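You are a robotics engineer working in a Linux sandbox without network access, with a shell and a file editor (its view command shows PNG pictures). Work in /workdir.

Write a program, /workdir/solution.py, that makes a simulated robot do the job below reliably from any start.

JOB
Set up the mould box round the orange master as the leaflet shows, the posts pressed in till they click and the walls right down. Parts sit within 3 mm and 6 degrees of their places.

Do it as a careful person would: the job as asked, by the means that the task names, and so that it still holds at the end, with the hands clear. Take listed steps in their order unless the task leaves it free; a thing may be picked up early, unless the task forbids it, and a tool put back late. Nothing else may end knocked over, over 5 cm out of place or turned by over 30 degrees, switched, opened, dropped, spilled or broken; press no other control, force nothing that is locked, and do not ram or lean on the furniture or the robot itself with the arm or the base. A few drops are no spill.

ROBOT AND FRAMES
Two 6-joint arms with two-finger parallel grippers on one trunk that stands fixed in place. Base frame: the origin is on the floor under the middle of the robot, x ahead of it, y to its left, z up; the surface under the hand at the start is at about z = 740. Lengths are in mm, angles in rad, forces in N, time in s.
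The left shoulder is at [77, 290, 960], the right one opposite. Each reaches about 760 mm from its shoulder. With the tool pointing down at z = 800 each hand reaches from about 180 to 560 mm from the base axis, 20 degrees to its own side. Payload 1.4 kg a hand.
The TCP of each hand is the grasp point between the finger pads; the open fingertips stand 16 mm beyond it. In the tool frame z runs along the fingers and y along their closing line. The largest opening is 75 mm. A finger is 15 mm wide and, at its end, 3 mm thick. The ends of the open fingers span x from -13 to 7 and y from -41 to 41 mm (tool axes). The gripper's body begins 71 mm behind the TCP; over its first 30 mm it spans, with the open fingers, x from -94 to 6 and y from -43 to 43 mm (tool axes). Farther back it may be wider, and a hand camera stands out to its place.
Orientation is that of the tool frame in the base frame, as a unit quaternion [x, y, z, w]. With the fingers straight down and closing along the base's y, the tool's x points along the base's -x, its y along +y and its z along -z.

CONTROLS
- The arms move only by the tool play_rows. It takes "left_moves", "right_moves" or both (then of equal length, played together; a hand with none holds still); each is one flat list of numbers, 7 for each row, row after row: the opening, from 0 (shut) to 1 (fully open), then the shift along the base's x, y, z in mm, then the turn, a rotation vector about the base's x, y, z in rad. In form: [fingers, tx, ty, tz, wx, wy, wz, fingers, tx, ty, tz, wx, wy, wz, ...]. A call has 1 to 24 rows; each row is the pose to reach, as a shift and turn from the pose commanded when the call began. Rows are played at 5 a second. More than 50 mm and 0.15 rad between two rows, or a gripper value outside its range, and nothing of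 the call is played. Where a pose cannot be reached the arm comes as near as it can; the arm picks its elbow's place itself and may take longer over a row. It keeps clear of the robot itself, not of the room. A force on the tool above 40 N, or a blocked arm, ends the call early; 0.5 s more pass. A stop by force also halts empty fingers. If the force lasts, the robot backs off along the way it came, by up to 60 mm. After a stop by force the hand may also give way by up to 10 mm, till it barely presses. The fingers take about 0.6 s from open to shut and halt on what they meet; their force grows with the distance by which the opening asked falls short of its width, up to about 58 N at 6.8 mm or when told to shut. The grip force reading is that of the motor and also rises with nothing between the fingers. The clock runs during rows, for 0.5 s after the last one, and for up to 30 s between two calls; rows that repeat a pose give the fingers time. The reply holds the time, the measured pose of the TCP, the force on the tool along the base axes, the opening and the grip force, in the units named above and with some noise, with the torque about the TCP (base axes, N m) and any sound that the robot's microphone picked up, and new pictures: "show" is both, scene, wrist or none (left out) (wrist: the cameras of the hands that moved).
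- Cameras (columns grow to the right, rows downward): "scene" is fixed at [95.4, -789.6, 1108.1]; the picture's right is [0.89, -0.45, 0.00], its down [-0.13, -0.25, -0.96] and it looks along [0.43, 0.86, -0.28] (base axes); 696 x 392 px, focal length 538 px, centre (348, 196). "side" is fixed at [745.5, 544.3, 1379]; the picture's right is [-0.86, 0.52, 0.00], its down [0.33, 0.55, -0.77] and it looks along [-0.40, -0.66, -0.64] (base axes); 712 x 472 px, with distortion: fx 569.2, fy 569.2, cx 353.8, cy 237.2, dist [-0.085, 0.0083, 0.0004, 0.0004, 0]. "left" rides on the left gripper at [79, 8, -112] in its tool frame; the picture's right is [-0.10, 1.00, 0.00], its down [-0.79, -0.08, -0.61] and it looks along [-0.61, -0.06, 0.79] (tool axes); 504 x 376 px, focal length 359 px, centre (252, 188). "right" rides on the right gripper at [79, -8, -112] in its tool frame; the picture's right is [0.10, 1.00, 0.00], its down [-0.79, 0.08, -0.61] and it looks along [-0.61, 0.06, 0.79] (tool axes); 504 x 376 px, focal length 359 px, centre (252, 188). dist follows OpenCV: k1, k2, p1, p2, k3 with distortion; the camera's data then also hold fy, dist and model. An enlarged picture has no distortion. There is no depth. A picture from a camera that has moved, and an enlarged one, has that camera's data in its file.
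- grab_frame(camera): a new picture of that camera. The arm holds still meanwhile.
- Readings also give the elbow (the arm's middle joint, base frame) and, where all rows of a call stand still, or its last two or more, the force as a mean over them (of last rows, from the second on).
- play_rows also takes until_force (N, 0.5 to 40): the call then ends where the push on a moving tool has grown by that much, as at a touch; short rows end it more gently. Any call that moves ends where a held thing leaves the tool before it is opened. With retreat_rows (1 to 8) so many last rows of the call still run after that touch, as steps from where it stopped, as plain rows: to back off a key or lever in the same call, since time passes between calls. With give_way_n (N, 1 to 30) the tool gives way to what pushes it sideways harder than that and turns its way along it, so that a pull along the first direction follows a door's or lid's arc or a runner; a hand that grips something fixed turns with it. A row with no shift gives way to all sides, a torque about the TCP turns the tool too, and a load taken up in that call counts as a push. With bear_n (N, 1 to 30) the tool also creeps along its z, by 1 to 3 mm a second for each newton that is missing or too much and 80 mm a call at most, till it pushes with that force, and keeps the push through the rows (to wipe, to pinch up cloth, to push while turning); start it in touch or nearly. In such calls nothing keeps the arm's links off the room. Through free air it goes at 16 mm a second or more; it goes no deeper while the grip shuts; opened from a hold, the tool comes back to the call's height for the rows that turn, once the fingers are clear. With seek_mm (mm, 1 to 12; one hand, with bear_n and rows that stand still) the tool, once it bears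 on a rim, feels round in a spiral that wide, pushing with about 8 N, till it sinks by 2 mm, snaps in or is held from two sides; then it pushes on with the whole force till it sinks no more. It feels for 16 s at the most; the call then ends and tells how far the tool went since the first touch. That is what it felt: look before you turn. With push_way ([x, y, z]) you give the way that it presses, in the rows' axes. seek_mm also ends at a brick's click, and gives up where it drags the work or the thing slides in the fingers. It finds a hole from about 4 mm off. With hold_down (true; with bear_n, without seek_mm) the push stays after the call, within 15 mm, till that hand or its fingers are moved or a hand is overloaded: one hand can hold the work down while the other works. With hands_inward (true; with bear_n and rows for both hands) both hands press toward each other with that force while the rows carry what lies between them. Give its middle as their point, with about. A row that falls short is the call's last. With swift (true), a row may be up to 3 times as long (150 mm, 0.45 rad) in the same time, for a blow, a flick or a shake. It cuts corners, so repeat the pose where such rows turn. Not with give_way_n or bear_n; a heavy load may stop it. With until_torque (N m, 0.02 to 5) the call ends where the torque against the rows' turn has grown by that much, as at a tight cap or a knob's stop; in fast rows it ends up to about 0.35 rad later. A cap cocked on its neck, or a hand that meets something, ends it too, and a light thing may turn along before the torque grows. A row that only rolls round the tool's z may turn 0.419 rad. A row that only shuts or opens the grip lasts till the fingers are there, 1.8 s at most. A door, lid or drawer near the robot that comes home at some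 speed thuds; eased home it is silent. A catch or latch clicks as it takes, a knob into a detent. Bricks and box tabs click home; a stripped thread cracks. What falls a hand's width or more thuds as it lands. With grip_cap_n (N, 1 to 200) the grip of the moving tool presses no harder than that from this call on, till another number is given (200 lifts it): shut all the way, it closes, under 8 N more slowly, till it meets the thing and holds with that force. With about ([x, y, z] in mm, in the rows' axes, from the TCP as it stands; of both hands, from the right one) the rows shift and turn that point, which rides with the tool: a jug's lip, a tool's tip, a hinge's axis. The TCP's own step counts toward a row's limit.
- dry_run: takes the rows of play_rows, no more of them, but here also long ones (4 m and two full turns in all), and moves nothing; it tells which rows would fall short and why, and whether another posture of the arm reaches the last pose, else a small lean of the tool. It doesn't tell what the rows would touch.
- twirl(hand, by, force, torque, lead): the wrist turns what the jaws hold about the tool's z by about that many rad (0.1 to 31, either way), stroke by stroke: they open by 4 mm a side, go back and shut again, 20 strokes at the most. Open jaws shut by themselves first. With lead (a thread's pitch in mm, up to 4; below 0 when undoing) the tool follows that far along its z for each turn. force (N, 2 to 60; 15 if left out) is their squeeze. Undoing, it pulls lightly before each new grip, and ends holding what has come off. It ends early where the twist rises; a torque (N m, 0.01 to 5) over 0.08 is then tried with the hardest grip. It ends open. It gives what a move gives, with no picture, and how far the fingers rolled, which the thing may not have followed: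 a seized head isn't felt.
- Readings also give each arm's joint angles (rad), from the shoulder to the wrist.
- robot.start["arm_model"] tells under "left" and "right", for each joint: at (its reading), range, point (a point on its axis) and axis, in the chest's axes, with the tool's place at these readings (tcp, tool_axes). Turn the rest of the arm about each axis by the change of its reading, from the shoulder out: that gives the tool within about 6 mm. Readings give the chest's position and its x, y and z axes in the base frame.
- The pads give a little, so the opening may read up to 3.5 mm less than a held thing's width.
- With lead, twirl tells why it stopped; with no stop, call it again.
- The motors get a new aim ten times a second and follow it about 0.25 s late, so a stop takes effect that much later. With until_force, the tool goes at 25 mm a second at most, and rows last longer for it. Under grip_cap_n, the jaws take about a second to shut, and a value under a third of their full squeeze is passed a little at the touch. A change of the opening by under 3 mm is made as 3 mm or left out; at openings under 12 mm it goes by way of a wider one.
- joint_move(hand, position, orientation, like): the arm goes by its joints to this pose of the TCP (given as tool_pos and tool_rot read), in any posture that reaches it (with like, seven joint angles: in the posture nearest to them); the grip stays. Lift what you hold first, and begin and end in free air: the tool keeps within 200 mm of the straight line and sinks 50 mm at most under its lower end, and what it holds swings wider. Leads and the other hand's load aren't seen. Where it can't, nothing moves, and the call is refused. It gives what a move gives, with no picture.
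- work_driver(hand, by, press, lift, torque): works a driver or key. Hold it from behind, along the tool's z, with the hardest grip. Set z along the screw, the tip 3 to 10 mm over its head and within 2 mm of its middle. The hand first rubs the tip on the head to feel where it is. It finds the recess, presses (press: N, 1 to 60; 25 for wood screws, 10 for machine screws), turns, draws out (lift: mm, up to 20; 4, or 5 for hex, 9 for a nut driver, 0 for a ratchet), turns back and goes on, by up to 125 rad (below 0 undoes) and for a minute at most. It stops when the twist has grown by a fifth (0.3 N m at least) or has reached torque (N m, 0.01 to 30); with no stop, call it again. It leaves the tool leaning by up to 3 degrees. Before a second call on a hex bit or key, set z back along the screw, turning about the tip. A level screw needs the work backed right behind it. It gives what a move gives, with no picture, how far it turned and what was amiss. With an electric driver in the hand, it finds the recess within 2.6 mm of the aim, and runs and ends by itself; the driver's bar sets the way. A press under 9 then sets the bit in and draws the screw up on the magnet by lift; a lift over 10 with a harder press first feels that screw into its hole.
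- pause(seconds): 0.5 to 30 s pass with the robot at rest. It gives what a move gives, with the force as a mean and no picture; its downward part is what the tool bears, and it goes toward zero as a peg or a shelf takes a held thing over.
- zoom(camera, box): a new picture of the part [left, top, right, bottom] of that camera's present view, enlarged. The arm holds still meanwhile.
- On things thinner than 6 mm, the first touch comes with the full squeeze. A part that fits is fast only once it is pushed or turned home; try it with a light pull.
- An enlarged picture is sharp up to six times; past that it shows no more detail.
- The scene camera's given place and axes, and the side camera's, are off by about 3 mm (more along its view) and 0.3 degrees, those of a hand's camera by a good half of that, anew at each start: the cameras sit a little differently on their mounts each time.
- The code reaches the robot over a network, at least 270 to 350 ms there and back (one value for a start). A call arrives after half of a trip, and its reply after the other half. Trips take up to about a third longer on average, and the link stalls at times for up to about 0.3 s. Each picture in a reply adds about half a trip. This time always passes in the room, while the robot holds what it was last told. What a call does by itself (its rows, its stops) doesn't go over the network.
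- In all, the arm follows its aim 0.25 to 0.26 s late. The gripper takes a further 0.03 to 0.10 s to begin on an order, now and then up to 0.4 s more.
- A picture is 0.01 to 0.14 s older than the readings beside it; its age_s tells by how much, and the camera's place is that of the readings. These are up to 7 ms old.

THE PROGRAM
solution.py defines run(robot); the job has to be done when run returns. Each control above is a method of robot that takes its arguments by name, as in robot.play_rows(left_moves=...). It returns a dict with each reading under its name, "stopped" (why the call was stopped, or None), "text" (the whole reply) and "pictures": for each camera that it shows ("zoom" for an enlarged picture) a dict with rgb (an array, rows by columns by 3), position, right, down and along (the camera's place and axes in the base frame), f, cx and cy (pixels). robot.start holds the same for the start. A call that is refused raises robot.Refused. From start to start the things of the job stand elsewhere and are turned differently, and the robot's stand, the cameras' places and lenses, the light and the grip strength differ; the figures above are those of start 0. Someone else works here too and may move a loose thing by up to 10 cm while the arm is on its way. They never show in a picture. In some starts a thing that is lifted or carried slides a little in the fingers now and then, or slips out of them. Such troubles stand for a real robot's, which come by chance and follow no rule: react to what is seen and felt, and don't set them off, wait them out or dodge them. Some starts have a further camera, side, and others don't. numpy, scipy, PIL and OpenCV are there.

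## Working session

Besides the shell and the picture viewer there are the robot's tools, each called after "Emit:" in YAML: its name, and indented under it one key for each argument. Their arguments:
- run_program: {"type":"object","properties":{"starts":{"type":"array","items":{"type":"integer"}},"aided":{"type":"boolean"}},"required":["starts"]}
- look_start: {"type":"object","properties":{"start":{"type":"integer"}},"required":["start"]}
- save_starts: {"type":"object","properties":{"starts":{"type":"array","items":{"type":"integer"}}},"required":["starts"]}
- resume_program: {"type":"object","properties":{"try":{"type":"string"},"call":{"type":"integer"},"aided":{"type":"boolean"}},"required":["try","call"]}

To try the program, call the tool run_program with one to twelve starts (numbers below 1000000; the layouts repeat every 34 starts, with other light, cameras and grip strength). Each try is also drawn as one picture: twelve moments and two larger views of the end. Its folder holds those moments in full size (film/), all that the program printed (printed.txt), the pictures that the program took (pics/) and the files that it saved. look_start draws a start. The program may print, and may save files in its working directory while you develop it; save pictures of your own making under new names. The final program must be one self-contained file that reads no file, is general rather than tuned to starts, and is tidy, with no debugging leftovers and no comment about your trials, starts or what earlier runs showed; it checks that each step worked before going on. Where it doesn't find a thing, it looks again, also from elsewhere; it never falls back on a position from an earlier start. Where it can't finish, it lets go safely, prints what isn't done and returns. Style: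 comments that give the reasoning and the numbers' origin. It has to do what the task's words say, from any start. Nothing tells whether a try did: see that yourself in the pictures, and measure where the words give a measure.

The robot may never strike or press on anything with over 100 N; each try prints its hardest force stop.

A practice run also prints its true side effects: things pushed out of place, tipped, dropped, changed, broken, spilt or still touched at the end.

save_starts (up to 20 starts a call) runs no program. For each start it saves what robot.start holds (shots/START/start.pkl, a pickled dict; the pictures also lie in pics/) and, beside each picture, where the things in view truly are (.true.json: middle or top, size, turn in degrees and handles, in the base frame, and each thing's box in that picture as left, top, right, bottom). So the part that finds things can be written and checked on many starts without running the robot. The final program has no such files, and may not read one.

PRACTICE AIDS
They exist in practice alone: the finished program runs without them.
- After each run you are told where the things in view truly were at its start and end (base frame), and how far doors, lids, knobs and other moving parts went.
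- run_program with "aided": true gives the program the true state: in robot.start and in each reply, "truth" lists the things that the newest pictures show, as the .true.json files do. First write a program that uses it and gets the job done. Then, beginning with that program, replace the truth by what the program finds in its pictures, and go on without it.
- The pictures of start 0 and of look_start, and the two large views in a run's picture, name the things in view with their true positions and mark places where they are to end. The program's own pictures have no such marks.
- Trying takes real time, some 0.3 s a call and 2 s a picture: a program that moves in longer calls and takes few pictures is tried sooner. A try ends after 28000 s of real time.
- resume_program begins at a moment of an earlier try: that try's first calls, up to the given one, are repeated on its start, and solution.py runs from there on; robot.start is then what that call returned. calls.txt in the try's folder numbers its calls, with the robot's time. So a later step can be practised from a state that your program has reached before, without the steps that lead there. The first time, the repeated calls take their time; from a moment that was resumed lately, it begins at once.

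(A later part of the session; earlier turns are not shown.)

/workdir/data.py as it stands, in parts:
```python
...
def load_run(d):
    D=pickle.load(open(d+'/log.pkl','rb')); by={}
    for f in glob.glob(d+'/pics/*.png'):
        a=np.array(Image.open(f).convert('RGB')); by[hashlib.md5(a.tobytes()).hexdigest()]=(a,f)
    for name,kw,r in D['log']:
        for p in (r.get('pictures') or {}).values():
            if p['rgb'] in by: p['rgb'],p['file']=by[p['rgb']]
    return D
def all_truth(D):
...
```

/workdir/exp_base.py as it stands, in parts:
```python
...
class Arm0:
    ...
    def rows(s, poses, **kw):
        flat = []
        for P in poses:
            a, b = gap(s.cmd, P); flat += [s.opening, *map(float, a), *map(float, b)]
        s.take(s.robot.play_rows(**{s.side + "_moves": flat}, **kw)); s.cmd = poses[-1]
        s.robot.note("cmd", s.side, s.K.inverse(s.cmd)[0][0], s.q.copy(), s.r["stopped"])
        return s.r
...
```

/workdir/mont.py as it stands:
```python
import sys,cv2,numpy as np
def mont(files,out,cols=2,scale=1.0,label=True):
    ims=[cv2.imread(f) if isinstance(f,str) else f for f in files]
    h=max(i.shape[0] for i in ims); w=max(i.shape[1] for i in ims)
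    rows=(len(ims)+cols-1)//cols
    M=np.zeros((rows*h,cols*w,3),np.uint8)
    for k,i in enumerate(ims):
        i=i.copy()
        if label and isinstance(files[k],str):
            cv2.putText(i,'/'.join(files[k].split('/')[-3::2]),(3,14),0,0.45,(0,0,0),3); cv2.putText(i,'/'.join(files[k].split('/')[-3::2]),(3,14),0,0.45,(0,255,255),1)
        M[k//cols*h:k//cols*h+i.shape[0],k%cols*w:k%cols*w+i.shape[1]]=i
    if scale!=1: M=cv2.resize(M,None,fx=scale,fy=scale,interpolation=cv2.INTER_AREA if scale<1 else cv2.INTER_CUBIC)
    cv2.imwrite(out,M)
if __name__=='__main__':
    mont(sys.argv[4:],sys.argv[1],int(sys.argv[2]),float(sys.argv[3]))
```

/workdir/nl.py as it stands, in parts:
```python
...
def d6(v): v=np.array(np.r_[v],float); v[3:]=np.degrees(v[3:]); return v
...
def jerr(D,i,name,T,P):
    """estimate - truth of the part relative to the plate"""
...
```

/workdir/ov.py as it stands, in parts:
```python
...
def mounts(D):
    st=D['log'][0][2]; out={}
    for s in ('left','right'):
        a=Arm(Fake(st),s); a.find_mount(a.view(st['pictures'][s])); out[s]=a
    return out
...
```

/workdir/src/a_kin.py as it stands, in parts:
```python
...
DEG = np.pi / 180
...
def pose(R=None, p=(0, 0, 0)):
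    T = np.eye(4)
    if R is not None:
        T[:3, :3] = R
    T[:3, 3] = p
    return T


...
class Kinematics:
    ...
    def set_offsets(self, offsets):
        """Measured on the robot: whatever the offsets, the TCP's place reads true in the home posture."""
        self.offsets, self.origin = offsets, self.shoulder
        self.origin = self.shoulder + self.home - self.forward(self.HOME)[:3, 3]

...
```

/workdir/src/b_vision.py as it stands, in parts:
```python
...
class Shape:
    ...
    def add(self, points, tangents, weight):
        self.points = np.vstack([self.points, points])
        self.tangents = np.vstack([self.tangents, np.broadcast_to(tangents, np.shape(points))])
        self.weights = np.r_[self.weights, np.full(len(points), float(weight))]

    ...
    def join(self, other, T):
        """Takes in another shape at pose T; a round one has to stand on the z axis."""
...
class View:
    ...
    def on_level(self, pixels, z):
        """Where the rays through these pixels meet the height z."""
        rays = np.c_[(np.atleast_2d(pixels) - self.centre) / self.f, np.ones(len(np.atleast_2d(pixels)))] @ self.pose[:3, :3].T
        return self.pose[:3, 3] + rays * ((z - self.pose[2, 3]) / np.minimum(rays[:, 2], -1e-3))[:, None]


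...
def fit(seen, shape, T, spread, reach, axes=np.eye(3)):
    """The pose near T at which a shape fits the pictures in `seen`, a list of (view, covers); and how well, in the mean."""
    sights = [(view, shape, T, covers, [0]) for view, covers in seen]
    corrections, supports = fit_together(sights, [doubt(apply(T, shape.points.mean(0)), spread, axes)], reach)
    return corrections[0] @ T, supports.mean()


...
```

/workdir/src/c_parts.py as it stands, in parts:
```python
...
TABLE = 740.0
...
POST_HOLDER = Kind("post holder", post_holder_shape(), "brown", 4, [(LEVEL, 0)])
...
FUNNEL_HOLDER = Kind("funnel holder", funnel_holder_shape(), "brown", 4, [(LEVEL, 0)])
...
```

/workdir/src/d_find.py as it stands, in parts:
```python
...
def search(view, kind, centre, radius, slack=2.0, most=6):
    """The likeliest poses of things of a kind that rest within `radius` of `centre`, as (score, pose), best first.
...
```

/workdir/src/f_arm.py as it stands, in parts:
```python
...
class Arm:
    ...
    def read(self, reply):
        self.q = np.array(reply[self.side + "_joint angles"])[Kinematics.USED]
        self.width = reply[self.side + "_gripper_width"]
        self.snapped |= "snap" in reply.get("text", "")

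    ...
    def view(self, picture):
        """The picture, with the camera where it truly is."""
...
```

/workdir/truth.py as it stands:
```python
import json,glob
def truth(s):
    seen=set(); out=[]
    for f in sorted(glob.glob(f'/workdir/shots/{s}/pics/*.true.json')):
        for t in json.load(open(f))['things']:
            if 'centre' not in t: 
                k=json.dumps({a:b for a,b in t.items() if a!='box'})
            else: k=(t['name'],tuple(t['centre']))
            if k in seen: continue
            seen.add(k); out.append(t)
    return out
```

```bash
cd /workdir && cat > st.py <<'E'
# st.py runs... : per-move summary
import sys,pickle,glob,numpy as np
from nl import jerr,d6
np.set_printoptions(precision=1,suppress=True,linewidth=220)
for d in sys.argv[1:]:
    D=pickle.load(open(d+'/log.pkl','rb')); print(d)
    cur=None;rows=[]
    for n in D['notes']:
        i,k=n[:2]; a=n[2:]
        if k=='move': cur=dict(i=i,name=a[0],side=a[1][0],cost=a[2],tilt=np.degrees(np.arccos(-a[3][2,2])),place=a[4] is not None,tries=0,err=[],sup=[],hov=0,end='',w=set()); rows.append(cur)
        if cur is None: continue
        if k=='joint':
            e=jerr(D,i,a[0],a[4],a[5]); cur['last']=e[1] if e else None; cur['ls']=a[1]; cur['w'].add(len(a[6]))
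        if k=='hover': cur['hov']+=1
        if k=='sunk0': cur['tries']+=1; cur['err'].append(cur.get('last')); cur['sup'].append(cur['ls'])
        if k=='placed': cur['end']='ok %.2f %s'%(a[1],d6(a[2])[:3])
        if k=='trouble': cur['end']+=' TROUBLE '+a[0][:60]
    for r in rows:
        print(' %4d %-10s %s c%4.1f t%2.0f %s tries %d hov %d cams %s'%(r['i'],r['name'],r['side'],r['cost'],r['tilt'],'P' if r['place'] else 'T',r['tries'],r['hov'],sorted(r['w'])),*r['err'][:3],np.array2string(r['sup'][0],precision=2) if r['sup'] else '',r['end'])
E
python3 st.py runs/015_start*
```

```text
runs/015_start69
  152 post       l c 1.7 t 0 P tries 1 hov 3 cams [2] [-0.2  0.1  0.3] [0.69 0.54 0.59 0.69] ok 0.68 [-0.  -0.1  0.2]
  188 post       l c 3.2 t42 P tries 1 hov 1 cams [2] [-0.1  0.6  0.7] [0.6  0.7  0.63 0.66] ok 0.69 [-0.1 -0.3  1.3]
  218 post       r c 1.5 t 0 P tries 1 hov 1 cams [1, 2] [-0.4  0.4  0.9] [0.8  0.69 0.67 0.54] ok 0.77 [-0.2 -0.1  0.3]
  247 post       l c 5.1 t90 T tries 0 hov 0 cams []  
  265 post       l c 3.2 t48 P tries 1 hov 2 cams [2] [-0.8 -0.3 -0.8] [0.37 0.72 0.63 0.68] ok 0.70 [0.4 0.  1. ]
  301 post       l c 1.4 t 0 P tries 0 hov 0 cams [1]  ok 0.60 [0.3 0.6 0.9]
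  317 post       l c 6.0 t90 T tries 0 hov 0 cams []  
  334 post       l c 3.0 t42 P tries 1 hov 2 cams [2] [-0.4  0.3 -0.1] [0.59 0.67 0.57 0.66] ok 0.68 [-0.1  0.   1.1]
  369 post       l c 1.4 t 0 P tries 0 hov 0 cams [1]  ok 0.72 [0.4 0.5 2.2]
  385 master     l c 1.7 t20 P tries 1 hov 2 cams [2] [-0.3 -0.2  0.3] [0.59 0.63 0.64 0.65] ok 0.66 [0.1 0.6 0. ]
  418 white wall r c 2.5 t12 P tries 1 hov 1 cams [2] [ 0.2  0.3 -0.9] [0.65 0.59 0.64 0.49] ok 0.88 [-0.  -0.3 -0.2]
  452 white wall r c 2.3 t12 P tries 1 hov 1 cams [2] [-0.9  0.2 -0.1] [0.62 0.49 0.63 0.54] ok 0.91 [-0.  -0.1 -0.2]
  485 blue wall  r c 2.0 t12 P tries 1 hov 1 cams [2] [-0.8 -0.3 -0.1] [0.61 0.51 0.65 0.53] ok 0.73 [-0.   0.  -0.3]
  517 blue wall  r c 2.4 t24 P tries 1 hov 1 cams [2] [ 1.1 -0.1  0.6] [0.51 0.58 0.64 0.55] ok 0.71 [-0.4 -0.5  0.1]
  548 bridge     l c 6.2 t42 P tries 1 hov 2 cams [2] [-0.4 -0.5  0.2] [0.51 0.7  0.57 0.59] ok 0.76 [0.6 0.4 0.8]
  584 funnel     l c 2.6 t36 P tries 1 hov 2 cams [2] [-0.5 -0.9 -0.3] [0.48 0.51 0.58 0.58] ok 0.60 [-0.4  1.1  0.8]
runs/015_start70
  172 post       l c 2.3 t12 P tries 1 hov 1 cams [2] [0.1 0.5 0.3] [0.69 0.62 0.56 0.62] ok 0.66 [-0.6 -0.3  0.6]
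  200 post       l c 1.8 t 0 P tries 1 hov 1 cams [2] [-0.5 -0.5  0.1] [0.53 0.5  0.68 0.54] ok 0.57 [-0.4 -0.1  0.5]
  230 post       l c 4.7 t64 P tries 1 hov 2 cams [2] [ 0.4 -1.3  1.3] [0.73 0.58 0.54 0.6 ] ok 0.58 [0.5 0.1 1.3]
  267 post       l c 1.8 t12 P tries 1 hov 2 cams [1, 2] [ 0.7 -0.2 -0.2] [0.74 0.71 0.56 0.6 ] ok 0.77 [0.1 0.2 0. ] TROUBLE no way was found to move a post TROUBLE no way was found to move a post TROUBLE no way was found to move a post
  642 post       l c 7.0 t64 P tries 1 hov 3 cams [2] [-0.2 -1.3  0.6] [0.62 0.62 0.64 0.6 ] ok 0.63 [0.5 0.1 1.2]
  685 post       l c 1.4 t 0 P tries 0 hov 0 cams [1]  ok 0.75 [0.1 0.6 2. ]
  702 master     l c 1.7 t20 P tries 1 hov 1 cams [2] [ 0.   0.4 -0.6] [0.58 0.61 0.59 0.55] ok 0.62 [-0.6  0.4 -0.1]
  732 white wall r c 2.9 t24 P tries 1 hov 3 cams [2] [-0.2 -0.9  0.1] [0.55 0.56 0.59 0.61] ok 0.84 [ 0.1 -0.  -0. ]
  774 white wall r c 3.2 t24 P tries 1 hov 2 cams [2] [ 0.1 -1.  -0.1] [0.49 0.61 0.66 0.56] ok 0.87 [ 0.  -0.1 -0.1]
  811 blue wall  r c 2.0 t12 P tries 1 hov 2 cams [2] [ 0.  -0.  -0.2] [0.47 0.5  0.58 0.57] ok 0.66 [-0.1 -0.1 -0.1]
  846 blue wall  r c15.9 t38 P tries 1 hov 1 cams [2] [-0.2  1.1  0.4] [0.43 0.54 0.65 0.56] ok 0.77 [-0.2 -0.6 -0.1]
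  880 bridge     l c11.1 t42 P tries 1 hov 2 cams [2] [ 0.2  0.1 -0.2] [0.32 0.73 0.53 0.49] ok 0.72 [ 0.6 -0.8  0.8]
  917 funnel     l c 2.1 t28 P tries 1 hov 2 cams [2] [-0.   0.8  0.5] [0.46 0.5  0.54 0.55] ok 0.55 [-0.4  1.1  0.9]
runs/015_start75
  200 post       l c 1.9 t 0 P tries 1 hov 2 cams [2] [ 0.5  0.3 -0.1] [0.65 0.72 0.68 0.76] ok 0.66 [-0.1 -0.1 -0.1]
  235 post       l c 5.0 t42 P tries 1 hov 2 cams [2] [ 0.1 -0.3 -0.8] [0.66 0.68 0.56 0.7 ] ok 0.66 [ 0.1 -0.3  1.3]
  272 post       l c 1.4 t 0 P tries 0 hov 0 cams [1]  ok 0.78 [0.  0.6 1.9]
  288 post       l c 5.0 t64 P tries 1 hov 3 cams [1, 2] [-0.1 -0.6  1. ] [0.73 0.66 0.56 0.51] ok 0.40 [1.2 0.9 0.9]
  328 post       l c 1.4 t 0 P tries 0 hov 0 cams [1]  ok 0.72 [0.2 0.6 1.7]
  343 post       l c10.9 t90 T tries 0 hov 0 cams []  
  362 post       l c 4.4 t54 P tries 1 hov 2 cams [2] [-0.8 -0.9  0.5] [0.78 0.59 0.64] ok 0.74 [ 0.3 -0.4  1.3]
  396 post       l c 1.4 t 0 P tries 0 hov 0 cams [1]  ok 0.65 [-0.   0.6  0.6]
  411 master     l c 1.7 t20 P tries 1 hov 2 cams [2] [ 0.1 -0.3  0.3] [0.58 0.7  0.71 0.71] ok 0.77 [ 0.   0.4 -0. ]
  443 white wall r c 2.0 t 0 P tries 1 hov 1 cams [2] [ 0.9  0.2 -0. ] [0.68 0.54 0.69 0.63] ok 0.94 [-0.  -0.4 -0.2]
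  478 white wall r c 2.4 t12 P tries 1 hov 1 cams [2] [-0.5  0.3 -0.1] [0.73 0.63 0.7  0.6 ] ok 0.92 [ 0.  -0.3 -0.1]
  513 blue wall  r c 2.0 t12 P tries 1 hov 1 cams [2] [0.6 0.7 0.3] [0.51 0.59 0.62 0.62] ok 0.86 [-0.1 -0.4 -0.1]
  545 blue wall  r c 2.2 t24 P tries 1 hov 2 cams [2] [0.6 0.3 0.3] [0.56 0.58 0.67 0.64] ok 0.72 [ 0.2 -0.1 -0.3]
  581 bridge     l c 2.8 t15 P tries 1 hov 2 cams [2] [-0.7 -0.3 -0.6] [0.59 0.8  0.63 0.65] ok 0.82 [-0.1  1.7  0.6]
  616 funnel     l c 1.8 t20 P tries 1 hov 2 cams [2] [0.4 0.2 0.1] [0.52 0.58 0.52 0.56] ok 0.71 [-1.6  1.1  0.7]
runs/015_start76
  161 post       l c 1.9 t 0 P tries 1 hov 2 cams [2] [ 0.2  0.1 -0. ] [0.7  0.79 0.6  0.73] ok 0.72 [0.2 0.1 0. ]
  195 post       l c 3.0 t42 P tries 0 hov 0 cams []   TROUBLE the left arm stopped: stopped in row 8 (left hand): the held
  351 post       l c 3.0 t48 P tries 1 hov 2 cams [2] [ 0.3  0.6 -0.5] [0.39 0.71 0.66 0.7 ] ok 0.70 [-0.1 -0.3  1.1]
  387 post       r c 1.4 t 0 P tries 1 hov 2 cams [1, 2] [ 0.8 -0.2 -0.7] [0.76 0.57 0.63 0.6 ] ok 0.77 [ 0.1 -0.1  0.2]
  418 post       l c 3.1 t48 P tries 1 hov 2 cams [2] [-0.3  0.2 -0.3] [0.39 0.68 0.6  0.65] ok 0.69 [0.2 0.2 1.2]
  456 post       l c 1.4 t 0 P tries 0 hov 0 cams [1]  ok 0.65 [0.9 0.9 0.8]
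  473 post       l c 7.6 t90 T tries 0 hov 0 cams []   TROUBLE the left arm stopped: stopped in row 4 (left hand): the held
  604 post       l c 3.1 t42 P tries 1 hov 3 cams [2] [ 0.1 -0.1 -0.3] [0.59 0.68 0.5  0.65] ok 0.72 [-0.5  0.2  1.4]
  648 post       l c 1.4 t 0 P tries 0 hov 0 cams [1]  ok 0.54 [-0.3 -0.4  0.8]
  663 master     l c 1.7 t20 P tries 1 hov 2 cams [2] [-0.4 -0.3 -0. ] [0.61 0.68 0.65 0.64] ok 0.68 [-0.6 -0.1  0. ]
  695 white wall r c 2.1 t 0 P tries 1 hov 2 cams [2] [-0.1  0.2 -0.2] [0.55 0.58 0.59 0.55] ok 0.89 [-0.2 -0.1 -0.1]
  731 white wall r c 2.3 t 0 P tries 1 hov 3 cams [2] [0.3 0.7 0.3] [0.68 0.46 0.57 0.53] ok 0.93 [-0.  -0.  -0.2]
  774 blue wall  r c 2.0 t12 P tries 1 hov 2 cams [2] [ 0.4 -0.2 -0.2] [0.57 0.5  0.6  0.57] ok 0.78 [-0.2 -0.1 -0.1]
  810 blue wall  r c11.8 t26 P tries 1 hov 1 cams [2] [ 0.5 -0.5 -0.4] [0.47 0.47 0.59 0.56]  TROUBLE the blue wall can't be set there as it is held
```

```bash
cd /workdir && cat feas.py | head -60; cat feas2.py; python3 - <<'E'
import pickle,numpy as np
np.set_printoptions(precision=1,suppress=True,linewidth=200)
D=pickle.load(open('runs/015_start70/log.pkl','rb'))
for n in D['notes']:
    if n[1]=='things':
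        for k,T in n[2]: print(k,T[:3,3],np.degrees(np.arctan2(T[1,0],T[0,0])),T[:3,2])
    if n[1]=='confirm' and n[2]=='post': print(n[0],n[3:5],n[5][:3,3],n[5][:3,2])
E
```

```text
from dev import *
from truth import truth
st=pickle.load(open('shots/0/start.pkl','rb'))
class R0: start=st
arms=[Arm(R0,'left'),Arm(R0,'right')]
KN={'mould base plate':PLATE,'fluted master model':MASTER,'long white wall':WHITE,'notched blue wall':BLUE,'yellow bridge bar':BRIDGE,'red pouring funnel':FUNNEL,'slotted corner post':POST,'post holder':POST_HOLDER,'wall holder':WALL_HOLDER,'funnel holder':FUNNEL_HOLDER}
def true_things(L,flip=0):
    out=[]
    for t in L:
        k=KN.get(t['name'])
        if k is None: continue
        R=rot_z(t['yaw']*DEG); c=np.array(t['centre'],float)
        if k is POST and t['tilt']>45: R=R@rot_z(flip*np.pi)@ON_SIDE
        m=k.middle if k is not PLATE else np.array([0,0,12.])
        if k in (POST_HOLDER,WALL_HOLDER,FUNNEL_HOLDER,MASTER,BRIDGE): T=pose(R,[c[0],c[1],t['foot_top_z'][0]])
        else: T=pose(R,c-R@m)
        out.append(Thing(k,T))
    W=[t for t in out if t.kind in (WHITE,BLUE)]
    if len(W)==4 and not any(t.kind is WALL_HOLDER for t in out):
        c=np.mean([w.T[:3,3] for w in W],0); out.append(Thing(WALL_HOLDER,pose(W[0].T[:3,:3],[c[0],c[1],740])))
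    return out
if __name__=='__main__':
  print(len(hand_points(38)[0]))
  RISE={POST:22,MASTER:18,WHITE:62,BLUE:62,BRIDGE:20,FUNNEL:25}
  for s in range(34):
    t0=time.time()
    things=true_things(truth(s),s%2); plate=[t for t in things if t.kind is PLATE][0]; msg=[]
    for kind,places in STEPS:
        places=list(places); parts=[t for t in things if t.kind is kind]
        parts.sort(key=lambda t:t.T[2,2])
        for p in parts:
            others=[t for t in things if t is not p]; best=(np.inf,); pk=pl=np.inf
            for a in arms:
                c0=grip_costs(a,kind,[p.T],others,18)[0][0]+kind.costs
                c1=grip_costs(a,kind,[plate.T@P for P in places],others,RISE[kind])[0]
                pk=min(pk,c0.min()); pl=min(pl,(c1+kind.costs).min())
                c=c0+c1; i,j=np.unravel_index(c.argmin(),c.shape)
                if c[i,j]<best[0]: best=(c[i,j],a.side,i,j)
            tag=kind.name[:2]+('L' if p.T[2,2]<.5 else '')
            msg.append(tag+(':%.0f%s'%(best[0],best[1][0]) if best[0]<np.inf else ':[%.0f|%.0f]'%(pk,pl)))
            P=places.pop(best[2] if best[0]<np.inf else 0); p.T=plate.T@P
    print(s,np.round(plate.T[:2,3]),' '.join(msg),'%.0fs'%(time.time()-t0),flush=True)
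from feas import *
from multiprocessing import Pool
def one(s):
    t0=time.time(); things=true_things(truth(s),s%2); plate=[t for t in things if t.kind is PLATE][0]; msg=[]
    for kind,places in STEPS:
        places=list(places)
        for it in range(12):
            parts=[t for t in things if t.kind is kind and not t.home]; parts=[t for t in parts if t.place is not None] or parts
            if not places or not parts: break
            m=next_move(arms,things,parts,plate,places,lambda s,r:True)
            if m is None:
                msg.append(kind.name[:2]+':NONE'); p=parts[0]; p.home=True; p.place=places.pop(); p.T=plate.T@p.place; continue
            lean=np.degrees(np.arccos(min(1,np.abs(m.hold[:3,1]).max())))
            msg.append(kind.name[:1]+('L' if m.thing.T[2,2]<.5 else '')+('>' if m.place is None else ':')+'%.0f%s'%(m.cost,m.arm.side[0])+'%d'%round(np.degrees(np.arcsin(m.hold[0,2]))*-1)+('/%d'%round(lean) if lean>1 else ''))
            ly=m.thing.lying; m.thing.T=m.goal; m.thing.place=m.place
            if m.place is not None and not ly: m.thing.home=True; places=[p for p in places if not np.allclose(p,m.place)]
    return '%d %s %.0fs'%(s,' '.join(msg),time.time()-t0)
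if __name__=='__main__':
    with Pool(2) as p:
        for r in p.imap(one,[int(a) for a in sys.argv[1:]] or range(34)): print(r,flush=True)
53 (np.float64(0.4924051516037853), np.float64(2.5291715225446687)) [321.7 225.4 750.6] [ 0.2 -1.  -0. ]
56 (np.float64(0.5108177305323296), np.float64(4.46794416894231)) [487.4 232.8 759.7] [ 0. -0.  1.]
72 (np.float64(0.5228592026120668), np.float64(3.3122069737982196)) [488.3 180.6 759.9] [ 0. -0.  1.]
114 (np.float64(0.4937637561481932), np.float64(6.3800546687082065)) [382.9 191.1 750.5] [-0. -1. -0.]
base plate [455.   15.7 740. ] 81.0734893018009 [0. 0. 1.]
post [321.7 225.4 750.6] 98.1127385896024 [ 0.2 -1.  -0. ]
post [487.4 232.8 759.7] 0.00818402651329939 [ 0. -0.  1.]
bridge [633.7 119.1 739.7] 40.54510190910513 [-0.  0.  1.]
post [488.3 180.6 759.9] -0.043241445562650326 [ 0. -0.  1.]
funnel [625.9 335.1 739. ] -0.0001667119695620289 [ 0. -0.  1.]
master [479.2 328.4 740.8] 0.002776007982604821 [ 0. -0.  1.]
post [382.9 191.1 750.5] 100.50217226549945 [-0. -1. -0.]
white wall [ 571.3 -179.8  743.7] 89.3465566043423 [-0. -0.  1.]
blue wall [ 521.3 -177.9  745. ] 89.22941780407987 [-0.  0.  1.]
blue wall [ 616.8 -182.4  745.5] 88.50576352944984 [0. 0. 1.]
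white wall [ 473.3 -177.   746.8] 89.21343047531154 [-0.  0.  1.]
wall holder [ 545.7 -179.3  740. ] 89.07380004869943 [0. 0. 1.]
post holder [458. 202. 740.] 86.08695980822118 [0. 0. 1.]
funnel holder [422. 154. 740.] 82.49999717312977 [0. 0. 1.]
362 (np.float64(0.49346362011895967), np.float64(6.427113862822915)) [382.6 191.1 750.7] [-0. -1. -0.]
486 (np.float64(0.5009660559099892), np.float64(6.176645712267592)) [382.6 191.2 750.7] [-0. -1. -0.]
564 (np.float64(0.4707787564975362), np.float64(3.9808265434096226)) [383.5 193.2 750.6] [-0. -1. -0.]
```

View /workdir/runs/015_start70/film.png

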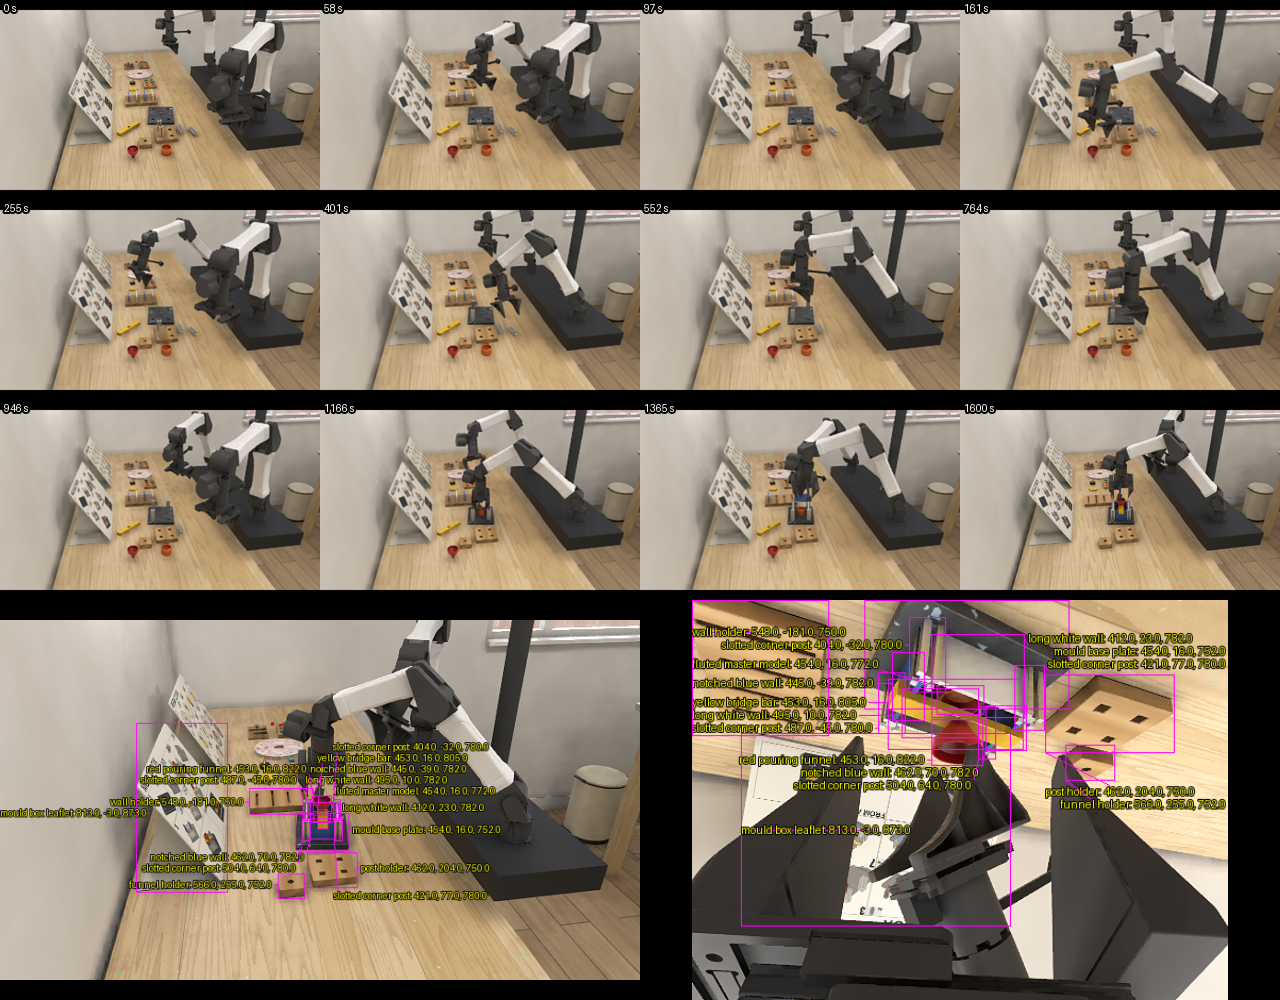

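```bash
cd /workdir && cat dev.py | head -50; ls runs; cat > t21.py <<'E'
# holder detection statistics
from ov import *
import sys
def arms_of(d,D):
    A=mounts(D)
    import re
    txt=open(d+'/printed.txt').read(); m=re.findall(r'array\(\[([^\]]*)\]\)',txt)
    for s,o in zip(('left','right'),m): A[s].true.set_offsets(np.array([float(v) for v in o.split(',')])*DEG)
    return A
def survey_views(d):
    D=load_run(d); A=arms_of(d,D)
    i1=[n[0] for n in D['notes'] if n[1]=='things'][0]; i0=max(n[0] for n in D['notes'] if n[1]=='spot' and n[0]<i1)
    out=[]
    for i in range(i0+1,i1+1):
        name,kw,r=D['log'][i]
        if name=='grab_frame':
            a=A[kw['camera']]; a.width=75; v=a.view(r['pictures'][kw['camera']])
            c=v.on_level(np.array([252,188-0.24*v.f]),TABLE)[0]
            if np.linalg.norm(v.pose[:3,3]-c)>315: out.append((i,v,c))
    return D,out
if __name__=='__main__':
  for d in sys.argv[1:]:
    try: D,V=survey_views(d)
    except Exception as e: print(d,e); continue
    tr=all_truth(D); est=[n for n in D['notes'] if n[1]=='things'][0][2]
    for kind in (POST_HOLDER,FUNNEL_HOLDER):
        t=[np.array(x['centre'][:2]) for x in tr if x['name']==kind.name]
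        e=[T[:2,3] for k,T in est if k==kind.name]
        C=[]
        for i,v,c in V:
            for sc,T in search(v,kind,c[:2],300,4.0,3):
                U,s=fit([(v,[])],kind.shape,T,(5,5,1,.7,.7,5),5)
                C.append((sc,s,min([np.linalg.norm(U[:2,3]-x) for x in t],default=-1),U[:2,3]))
        good=[c for c in C if 0<=c[2]<10]; bad=sorted([c for c in C if not 0<=c[2]<10],key=lambda c:-c[0]*c[1])[:3]
        print(d[5:],kind.name[:4],'err %.0f'%(np.linalg.norm(t[0]-e[0]) if t and e else -1),'| true',' '.join('%.2f/%.2f'%c[:2] for c in good),'| false',' '.join('%.2f/%.2f'%c[:2] for c in bad),flush=True)
E
export OMP_NUM_THREADS=1 OPENBLAS_NUM_THREADS=1; (python3 t21.py runs/015_start* runs/014_start7[1-3] > /tmp/a.txt &  python3 t21.py runs/014_start7[4789] runs/013_start* > /tmp/b.txt; wait); cat /tmp/a.txt /tmp/b.txt
```

```text
import json,glob,pickle,hashlib,os,sys,time
from PIL import Image
from mont import mont
def load_src(*names):
    for n in (names or [f for f in sorted(glob.glob('/workdir/src/[a-z]_*.py'))]):
        exec(compile(open(n).read(),n,'exec'),globals())
load_src()
np.set_printoptions(precision=2,suppress=True,linewidth=190)
def load_pic(f):
    p=json.load(open(f[:-4]+'.json')); p['rgb']=np.array(Image.open(f).convert('RGB')); return p
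def draw(view,items,scale=2,img=None,dot=1):
    im=cv2.resize(view.rgb[:,:,::-1],None,fx=scale,fy=scale,interpolation=cv2.INTER_CUBIC) if img is None else img
    for it in items:
        shape,T=it[:2]; cov=it[2] if len(it)>2 else (); col=it[3] if len(it)>3 else (0,255,0)
        p,t,w=visible_edges(view,shape,T,cov)
        for u in view.project(apply(T,p)):
            cv2.circle(im,tuple(np.round(((u+0.5)*scale-0.5)*16).astype(int)),int(16*dot),col,-1,cv2.LINE_AA,4)
    return im
def shape_fit(make,par,views,Ts,free,schedule=((12,2.0),(8,1.5),(4,1.0),(2.5,0.7),(2,0.7),(1.5,0.7)),prior=(30,0.1),covers=None,verbose=True):
    """fit shape parameters and one pose per view"""
    par=dict(par); Ts=[T.copy() for T in Ts]; n=len(free); T0=[T.copy() for T in Ts]; p0=dict(par)
    for reach,sigma in schedule:
        S=make(**par); D=[make(**dict(par,**{k:par[k]+1e-3})) for k in free]
        data=[]
        for i,(v,T) in enumerate(zip(views,Ts)):
            eye=apply(inv(T),v.pose[:3,3]); P,Tn,W=S.edges(eye)
            p,t,w=visible_edges(v,S,T,covers[i] if covers else ())
            if len(p)==0: data.append(None); continue
            idx=np.array([np.abs(P-x).sum(1).argmin() for x in p])
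            loc,px,nr=outline(v,T,p,t); J=twist_rows(v,loc,nr,T[:3,3])
            Js=np.stack([(J[:,:3]*((d.edges(eye)[0][idx]-p)@T[:3,:3].T/1e-3)).sum(1) for d in D],1) if n else np.zeros((len(p),0))
            data.append((J,Js,w,*edge_candidates(v,px,nr,reach,sigma)))
        N=n+6*len(Ts); x=np.zeros(N)
        for width in np.geomspace(reach*0.6,max(reach*0.25,0.5),5):
            H=np.zeros((N,N)); g=np.zeros(N); sup=[]
            H[np.arange(n),np.arange(n)]=1/3.0**2; g[:n]=[(p0[k]-par[k])/9 for k in free]
            for i,d in enumerate(data):
                s=slice(n+6*i,n+6*i+6); L=np.diag([prior[0]**-2.]*3+[prior[1]**-2.]*3); H[s,s]+=L; g[s]+=L@np.r_[gap(Ts[i],T0[i])]
                if d is None: sup.append(0); continue
                J,Js,w,o,st=d; ix=np.r_[np.arange(n),np.arange(N)[s]]; A=np.c_[Js,J]
                m,c=soft_match(o,st,A@x[ix],width); ww=w*c/width**2
                H[np.ix_(ix,ix)]+=A.T@(A*ww[:,None]); g[ix]+=A.T@(ww*m); sup.append((c*w).sum()/w.sum())
            x=np.linalg.solve(H,g)
        for k,d in zip(free,x[:n]): par[k]+=d
        Ts=[nudged(T,x[n+6*i:n+6*i+3],x[n+6*i+3:n+6*i+6]) for i,T in enumerate(Ts)]
    if verbose: print({k:round(float(par[k]),2) for k in free},'sd',np.sqrt(np.diag(np.linalg.inv(H)))[:n],'support',np.array(sup))
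    return par,Ts,np.array(sup)
003_start0
004_start0
004_start2
005_start0
006_start0
007_start1
007_start2
008_start34
009_start35
009_start36
009_start37
009_start38
009_start39
009_start40
009_start41
009_start42
009_start43
009_start44
009_start45
009_start46
010_start47
010_start48
010_start49
010_start50
010_start51
010_start52
010_start53
010_start54
010_start55
010_start56
010_start57
010_start58
011_start53
011_start59
011_start65
012_start40
012_start59
012_start60
012_start65
013_start40
013_start59
013_start60
013_start65
014_start68
014_start69
014_start70
014_start71
014_start72
014_start73
014_start74
014_start75
014_start76
014_start77
014_start78
014_start79
015_start69
015_start70
015_start75
015_start76
015_start69 post err 4 | true 0.29/0.57 0.57/0.39 0.39/0.46 0.69/0.60 | false 0.44/0.26 0.42/0.25 0.37/0.28
015_start69 funn err 171 | true 0.74/0.61 | false 0.58/0.41 0.53/0.33 0.45/0.33
015_start70 post err 4 | true 0.39/0.38 0.46/0.25 0.52/0.55 | false 0.62/0.28 0.43/0.41 0.67/0.25
015_start70 funn err 176 | true 0.70/0.55 | false 0.57/0.32 0.49/0.33 0.68/0.22
015_start75 post err 1 | true 0.67/0.55 0.53/0.36 0.58/0.66 | false 0.65/0.25 0.36/0.31 0.63/0.18
015_start75 funn err 163 | true 0.69/0.65 | false 0.55/0.41 0.38/0.58 0.72/0.30
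015_start76 post err 4 | true 0.48/0.34 0.47/0.46 0.70/0.62 | false 0.43/0.49 0.52/0.27 0.49/0.26
015_start76 funn err 7 | true 0.41/0.41 0.51/0.39 0.65/0.57 0.65/0.65 | false 0.61/0.40 0.51/0.35 0.54/0.31
014_start71 post err 5 | true 0.40/0.35 0.54/0.29 0.53/0.64 | false 0.49/0.30 0.37/0.30 0.49/0.22
014_start71 funn err 2 | true 0.71/0.63 | false 0.63/0.69 0.60/0.32 0.45/0.38
014_start72 post err 3 | true 0.51/0.46 0.38/0.27 | false 0.38/0.38 0.41/0.34 0.41/0.29
014_start72 funn err 3 | true 0.72/0.58 0.65/0.54 | false 0.51/0.37 0.60/0.31 0.49/0.37
runs/014_start73 [Errno 2] No such file or directory: 'runs/014_start73/log.pkl'
runs/014_start74 [Errno 2] No such file or directory: 'runs/014_start74/log.pkl'
runs/014_start77 [Errno 2] No such file or directory: 'runs/014_start77/log.pkl'
014_start78 post err 1 | true 0.39/0.45 0.63/0.28 0.52/0.45 0.38/0.68 0.59/0.62 | false 0.53/0.42 0.56/0.25 0.64/0.22
014_start78 funn err 155 | true 0.34/0.26 | false 0.56/0.45 0.43/0.58 0.67/0.35
014_start79 post err 3 | true 0.41/0.61 0.70/0.47 0.66/0.46 | false 0.40/0.44 0.42/0.27 0.41/0.26
014_start79 funn err 0 | true 0.77/0.74 0.67/0.62 | false 0.47/0.35 0.52/0.31 0.48/0.31
013_start40 post err 7 | true 0.43/0.19 0.42/0.38 0.66/0.37 | false 0.43/0.27 0.49/0.22 0.34/0.31
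013_start40 funn err 175 | true 0.58/0.81 0.71/0.61 | false 0.64/0.34 0.57/0.36 0.36/0.49
013_start59 post err 4 | true 0.57/0.36 0.54/0.37 0.34/0.35 | false 0.47/0.21 0.44/0.21 0.49/0.19
013_start59 funn err 3 | true 0.61/0.73 0.78/0.61 | false 0.50/0.33 0.59/0.27 0.56/0.27
013_start60 post err 1 | true 0.71/0.53 0.51/0.51 | false 0.49/0.27 0.37/0.36 0.42/0.30
013_start60 funn err 164 | true 0.80/0.59 0.39/0.64 | false 0.47/0.39 0.46/0.38 0.45/0.36
013_start65 post err 7 | true 0.42/0.31 0.45/0.24 0.38/0.46 0.68/0.50 0.44/0.32 | false 0.61/0.27 0.47/0.30 0.47/0.27
013_start65 funn err 5 | true 0.37/0.59 0.60/0.50 0.31/0.19 0.41/0.68 | false 0.55/0.36 0.50/0.36 0.63/0.28
```

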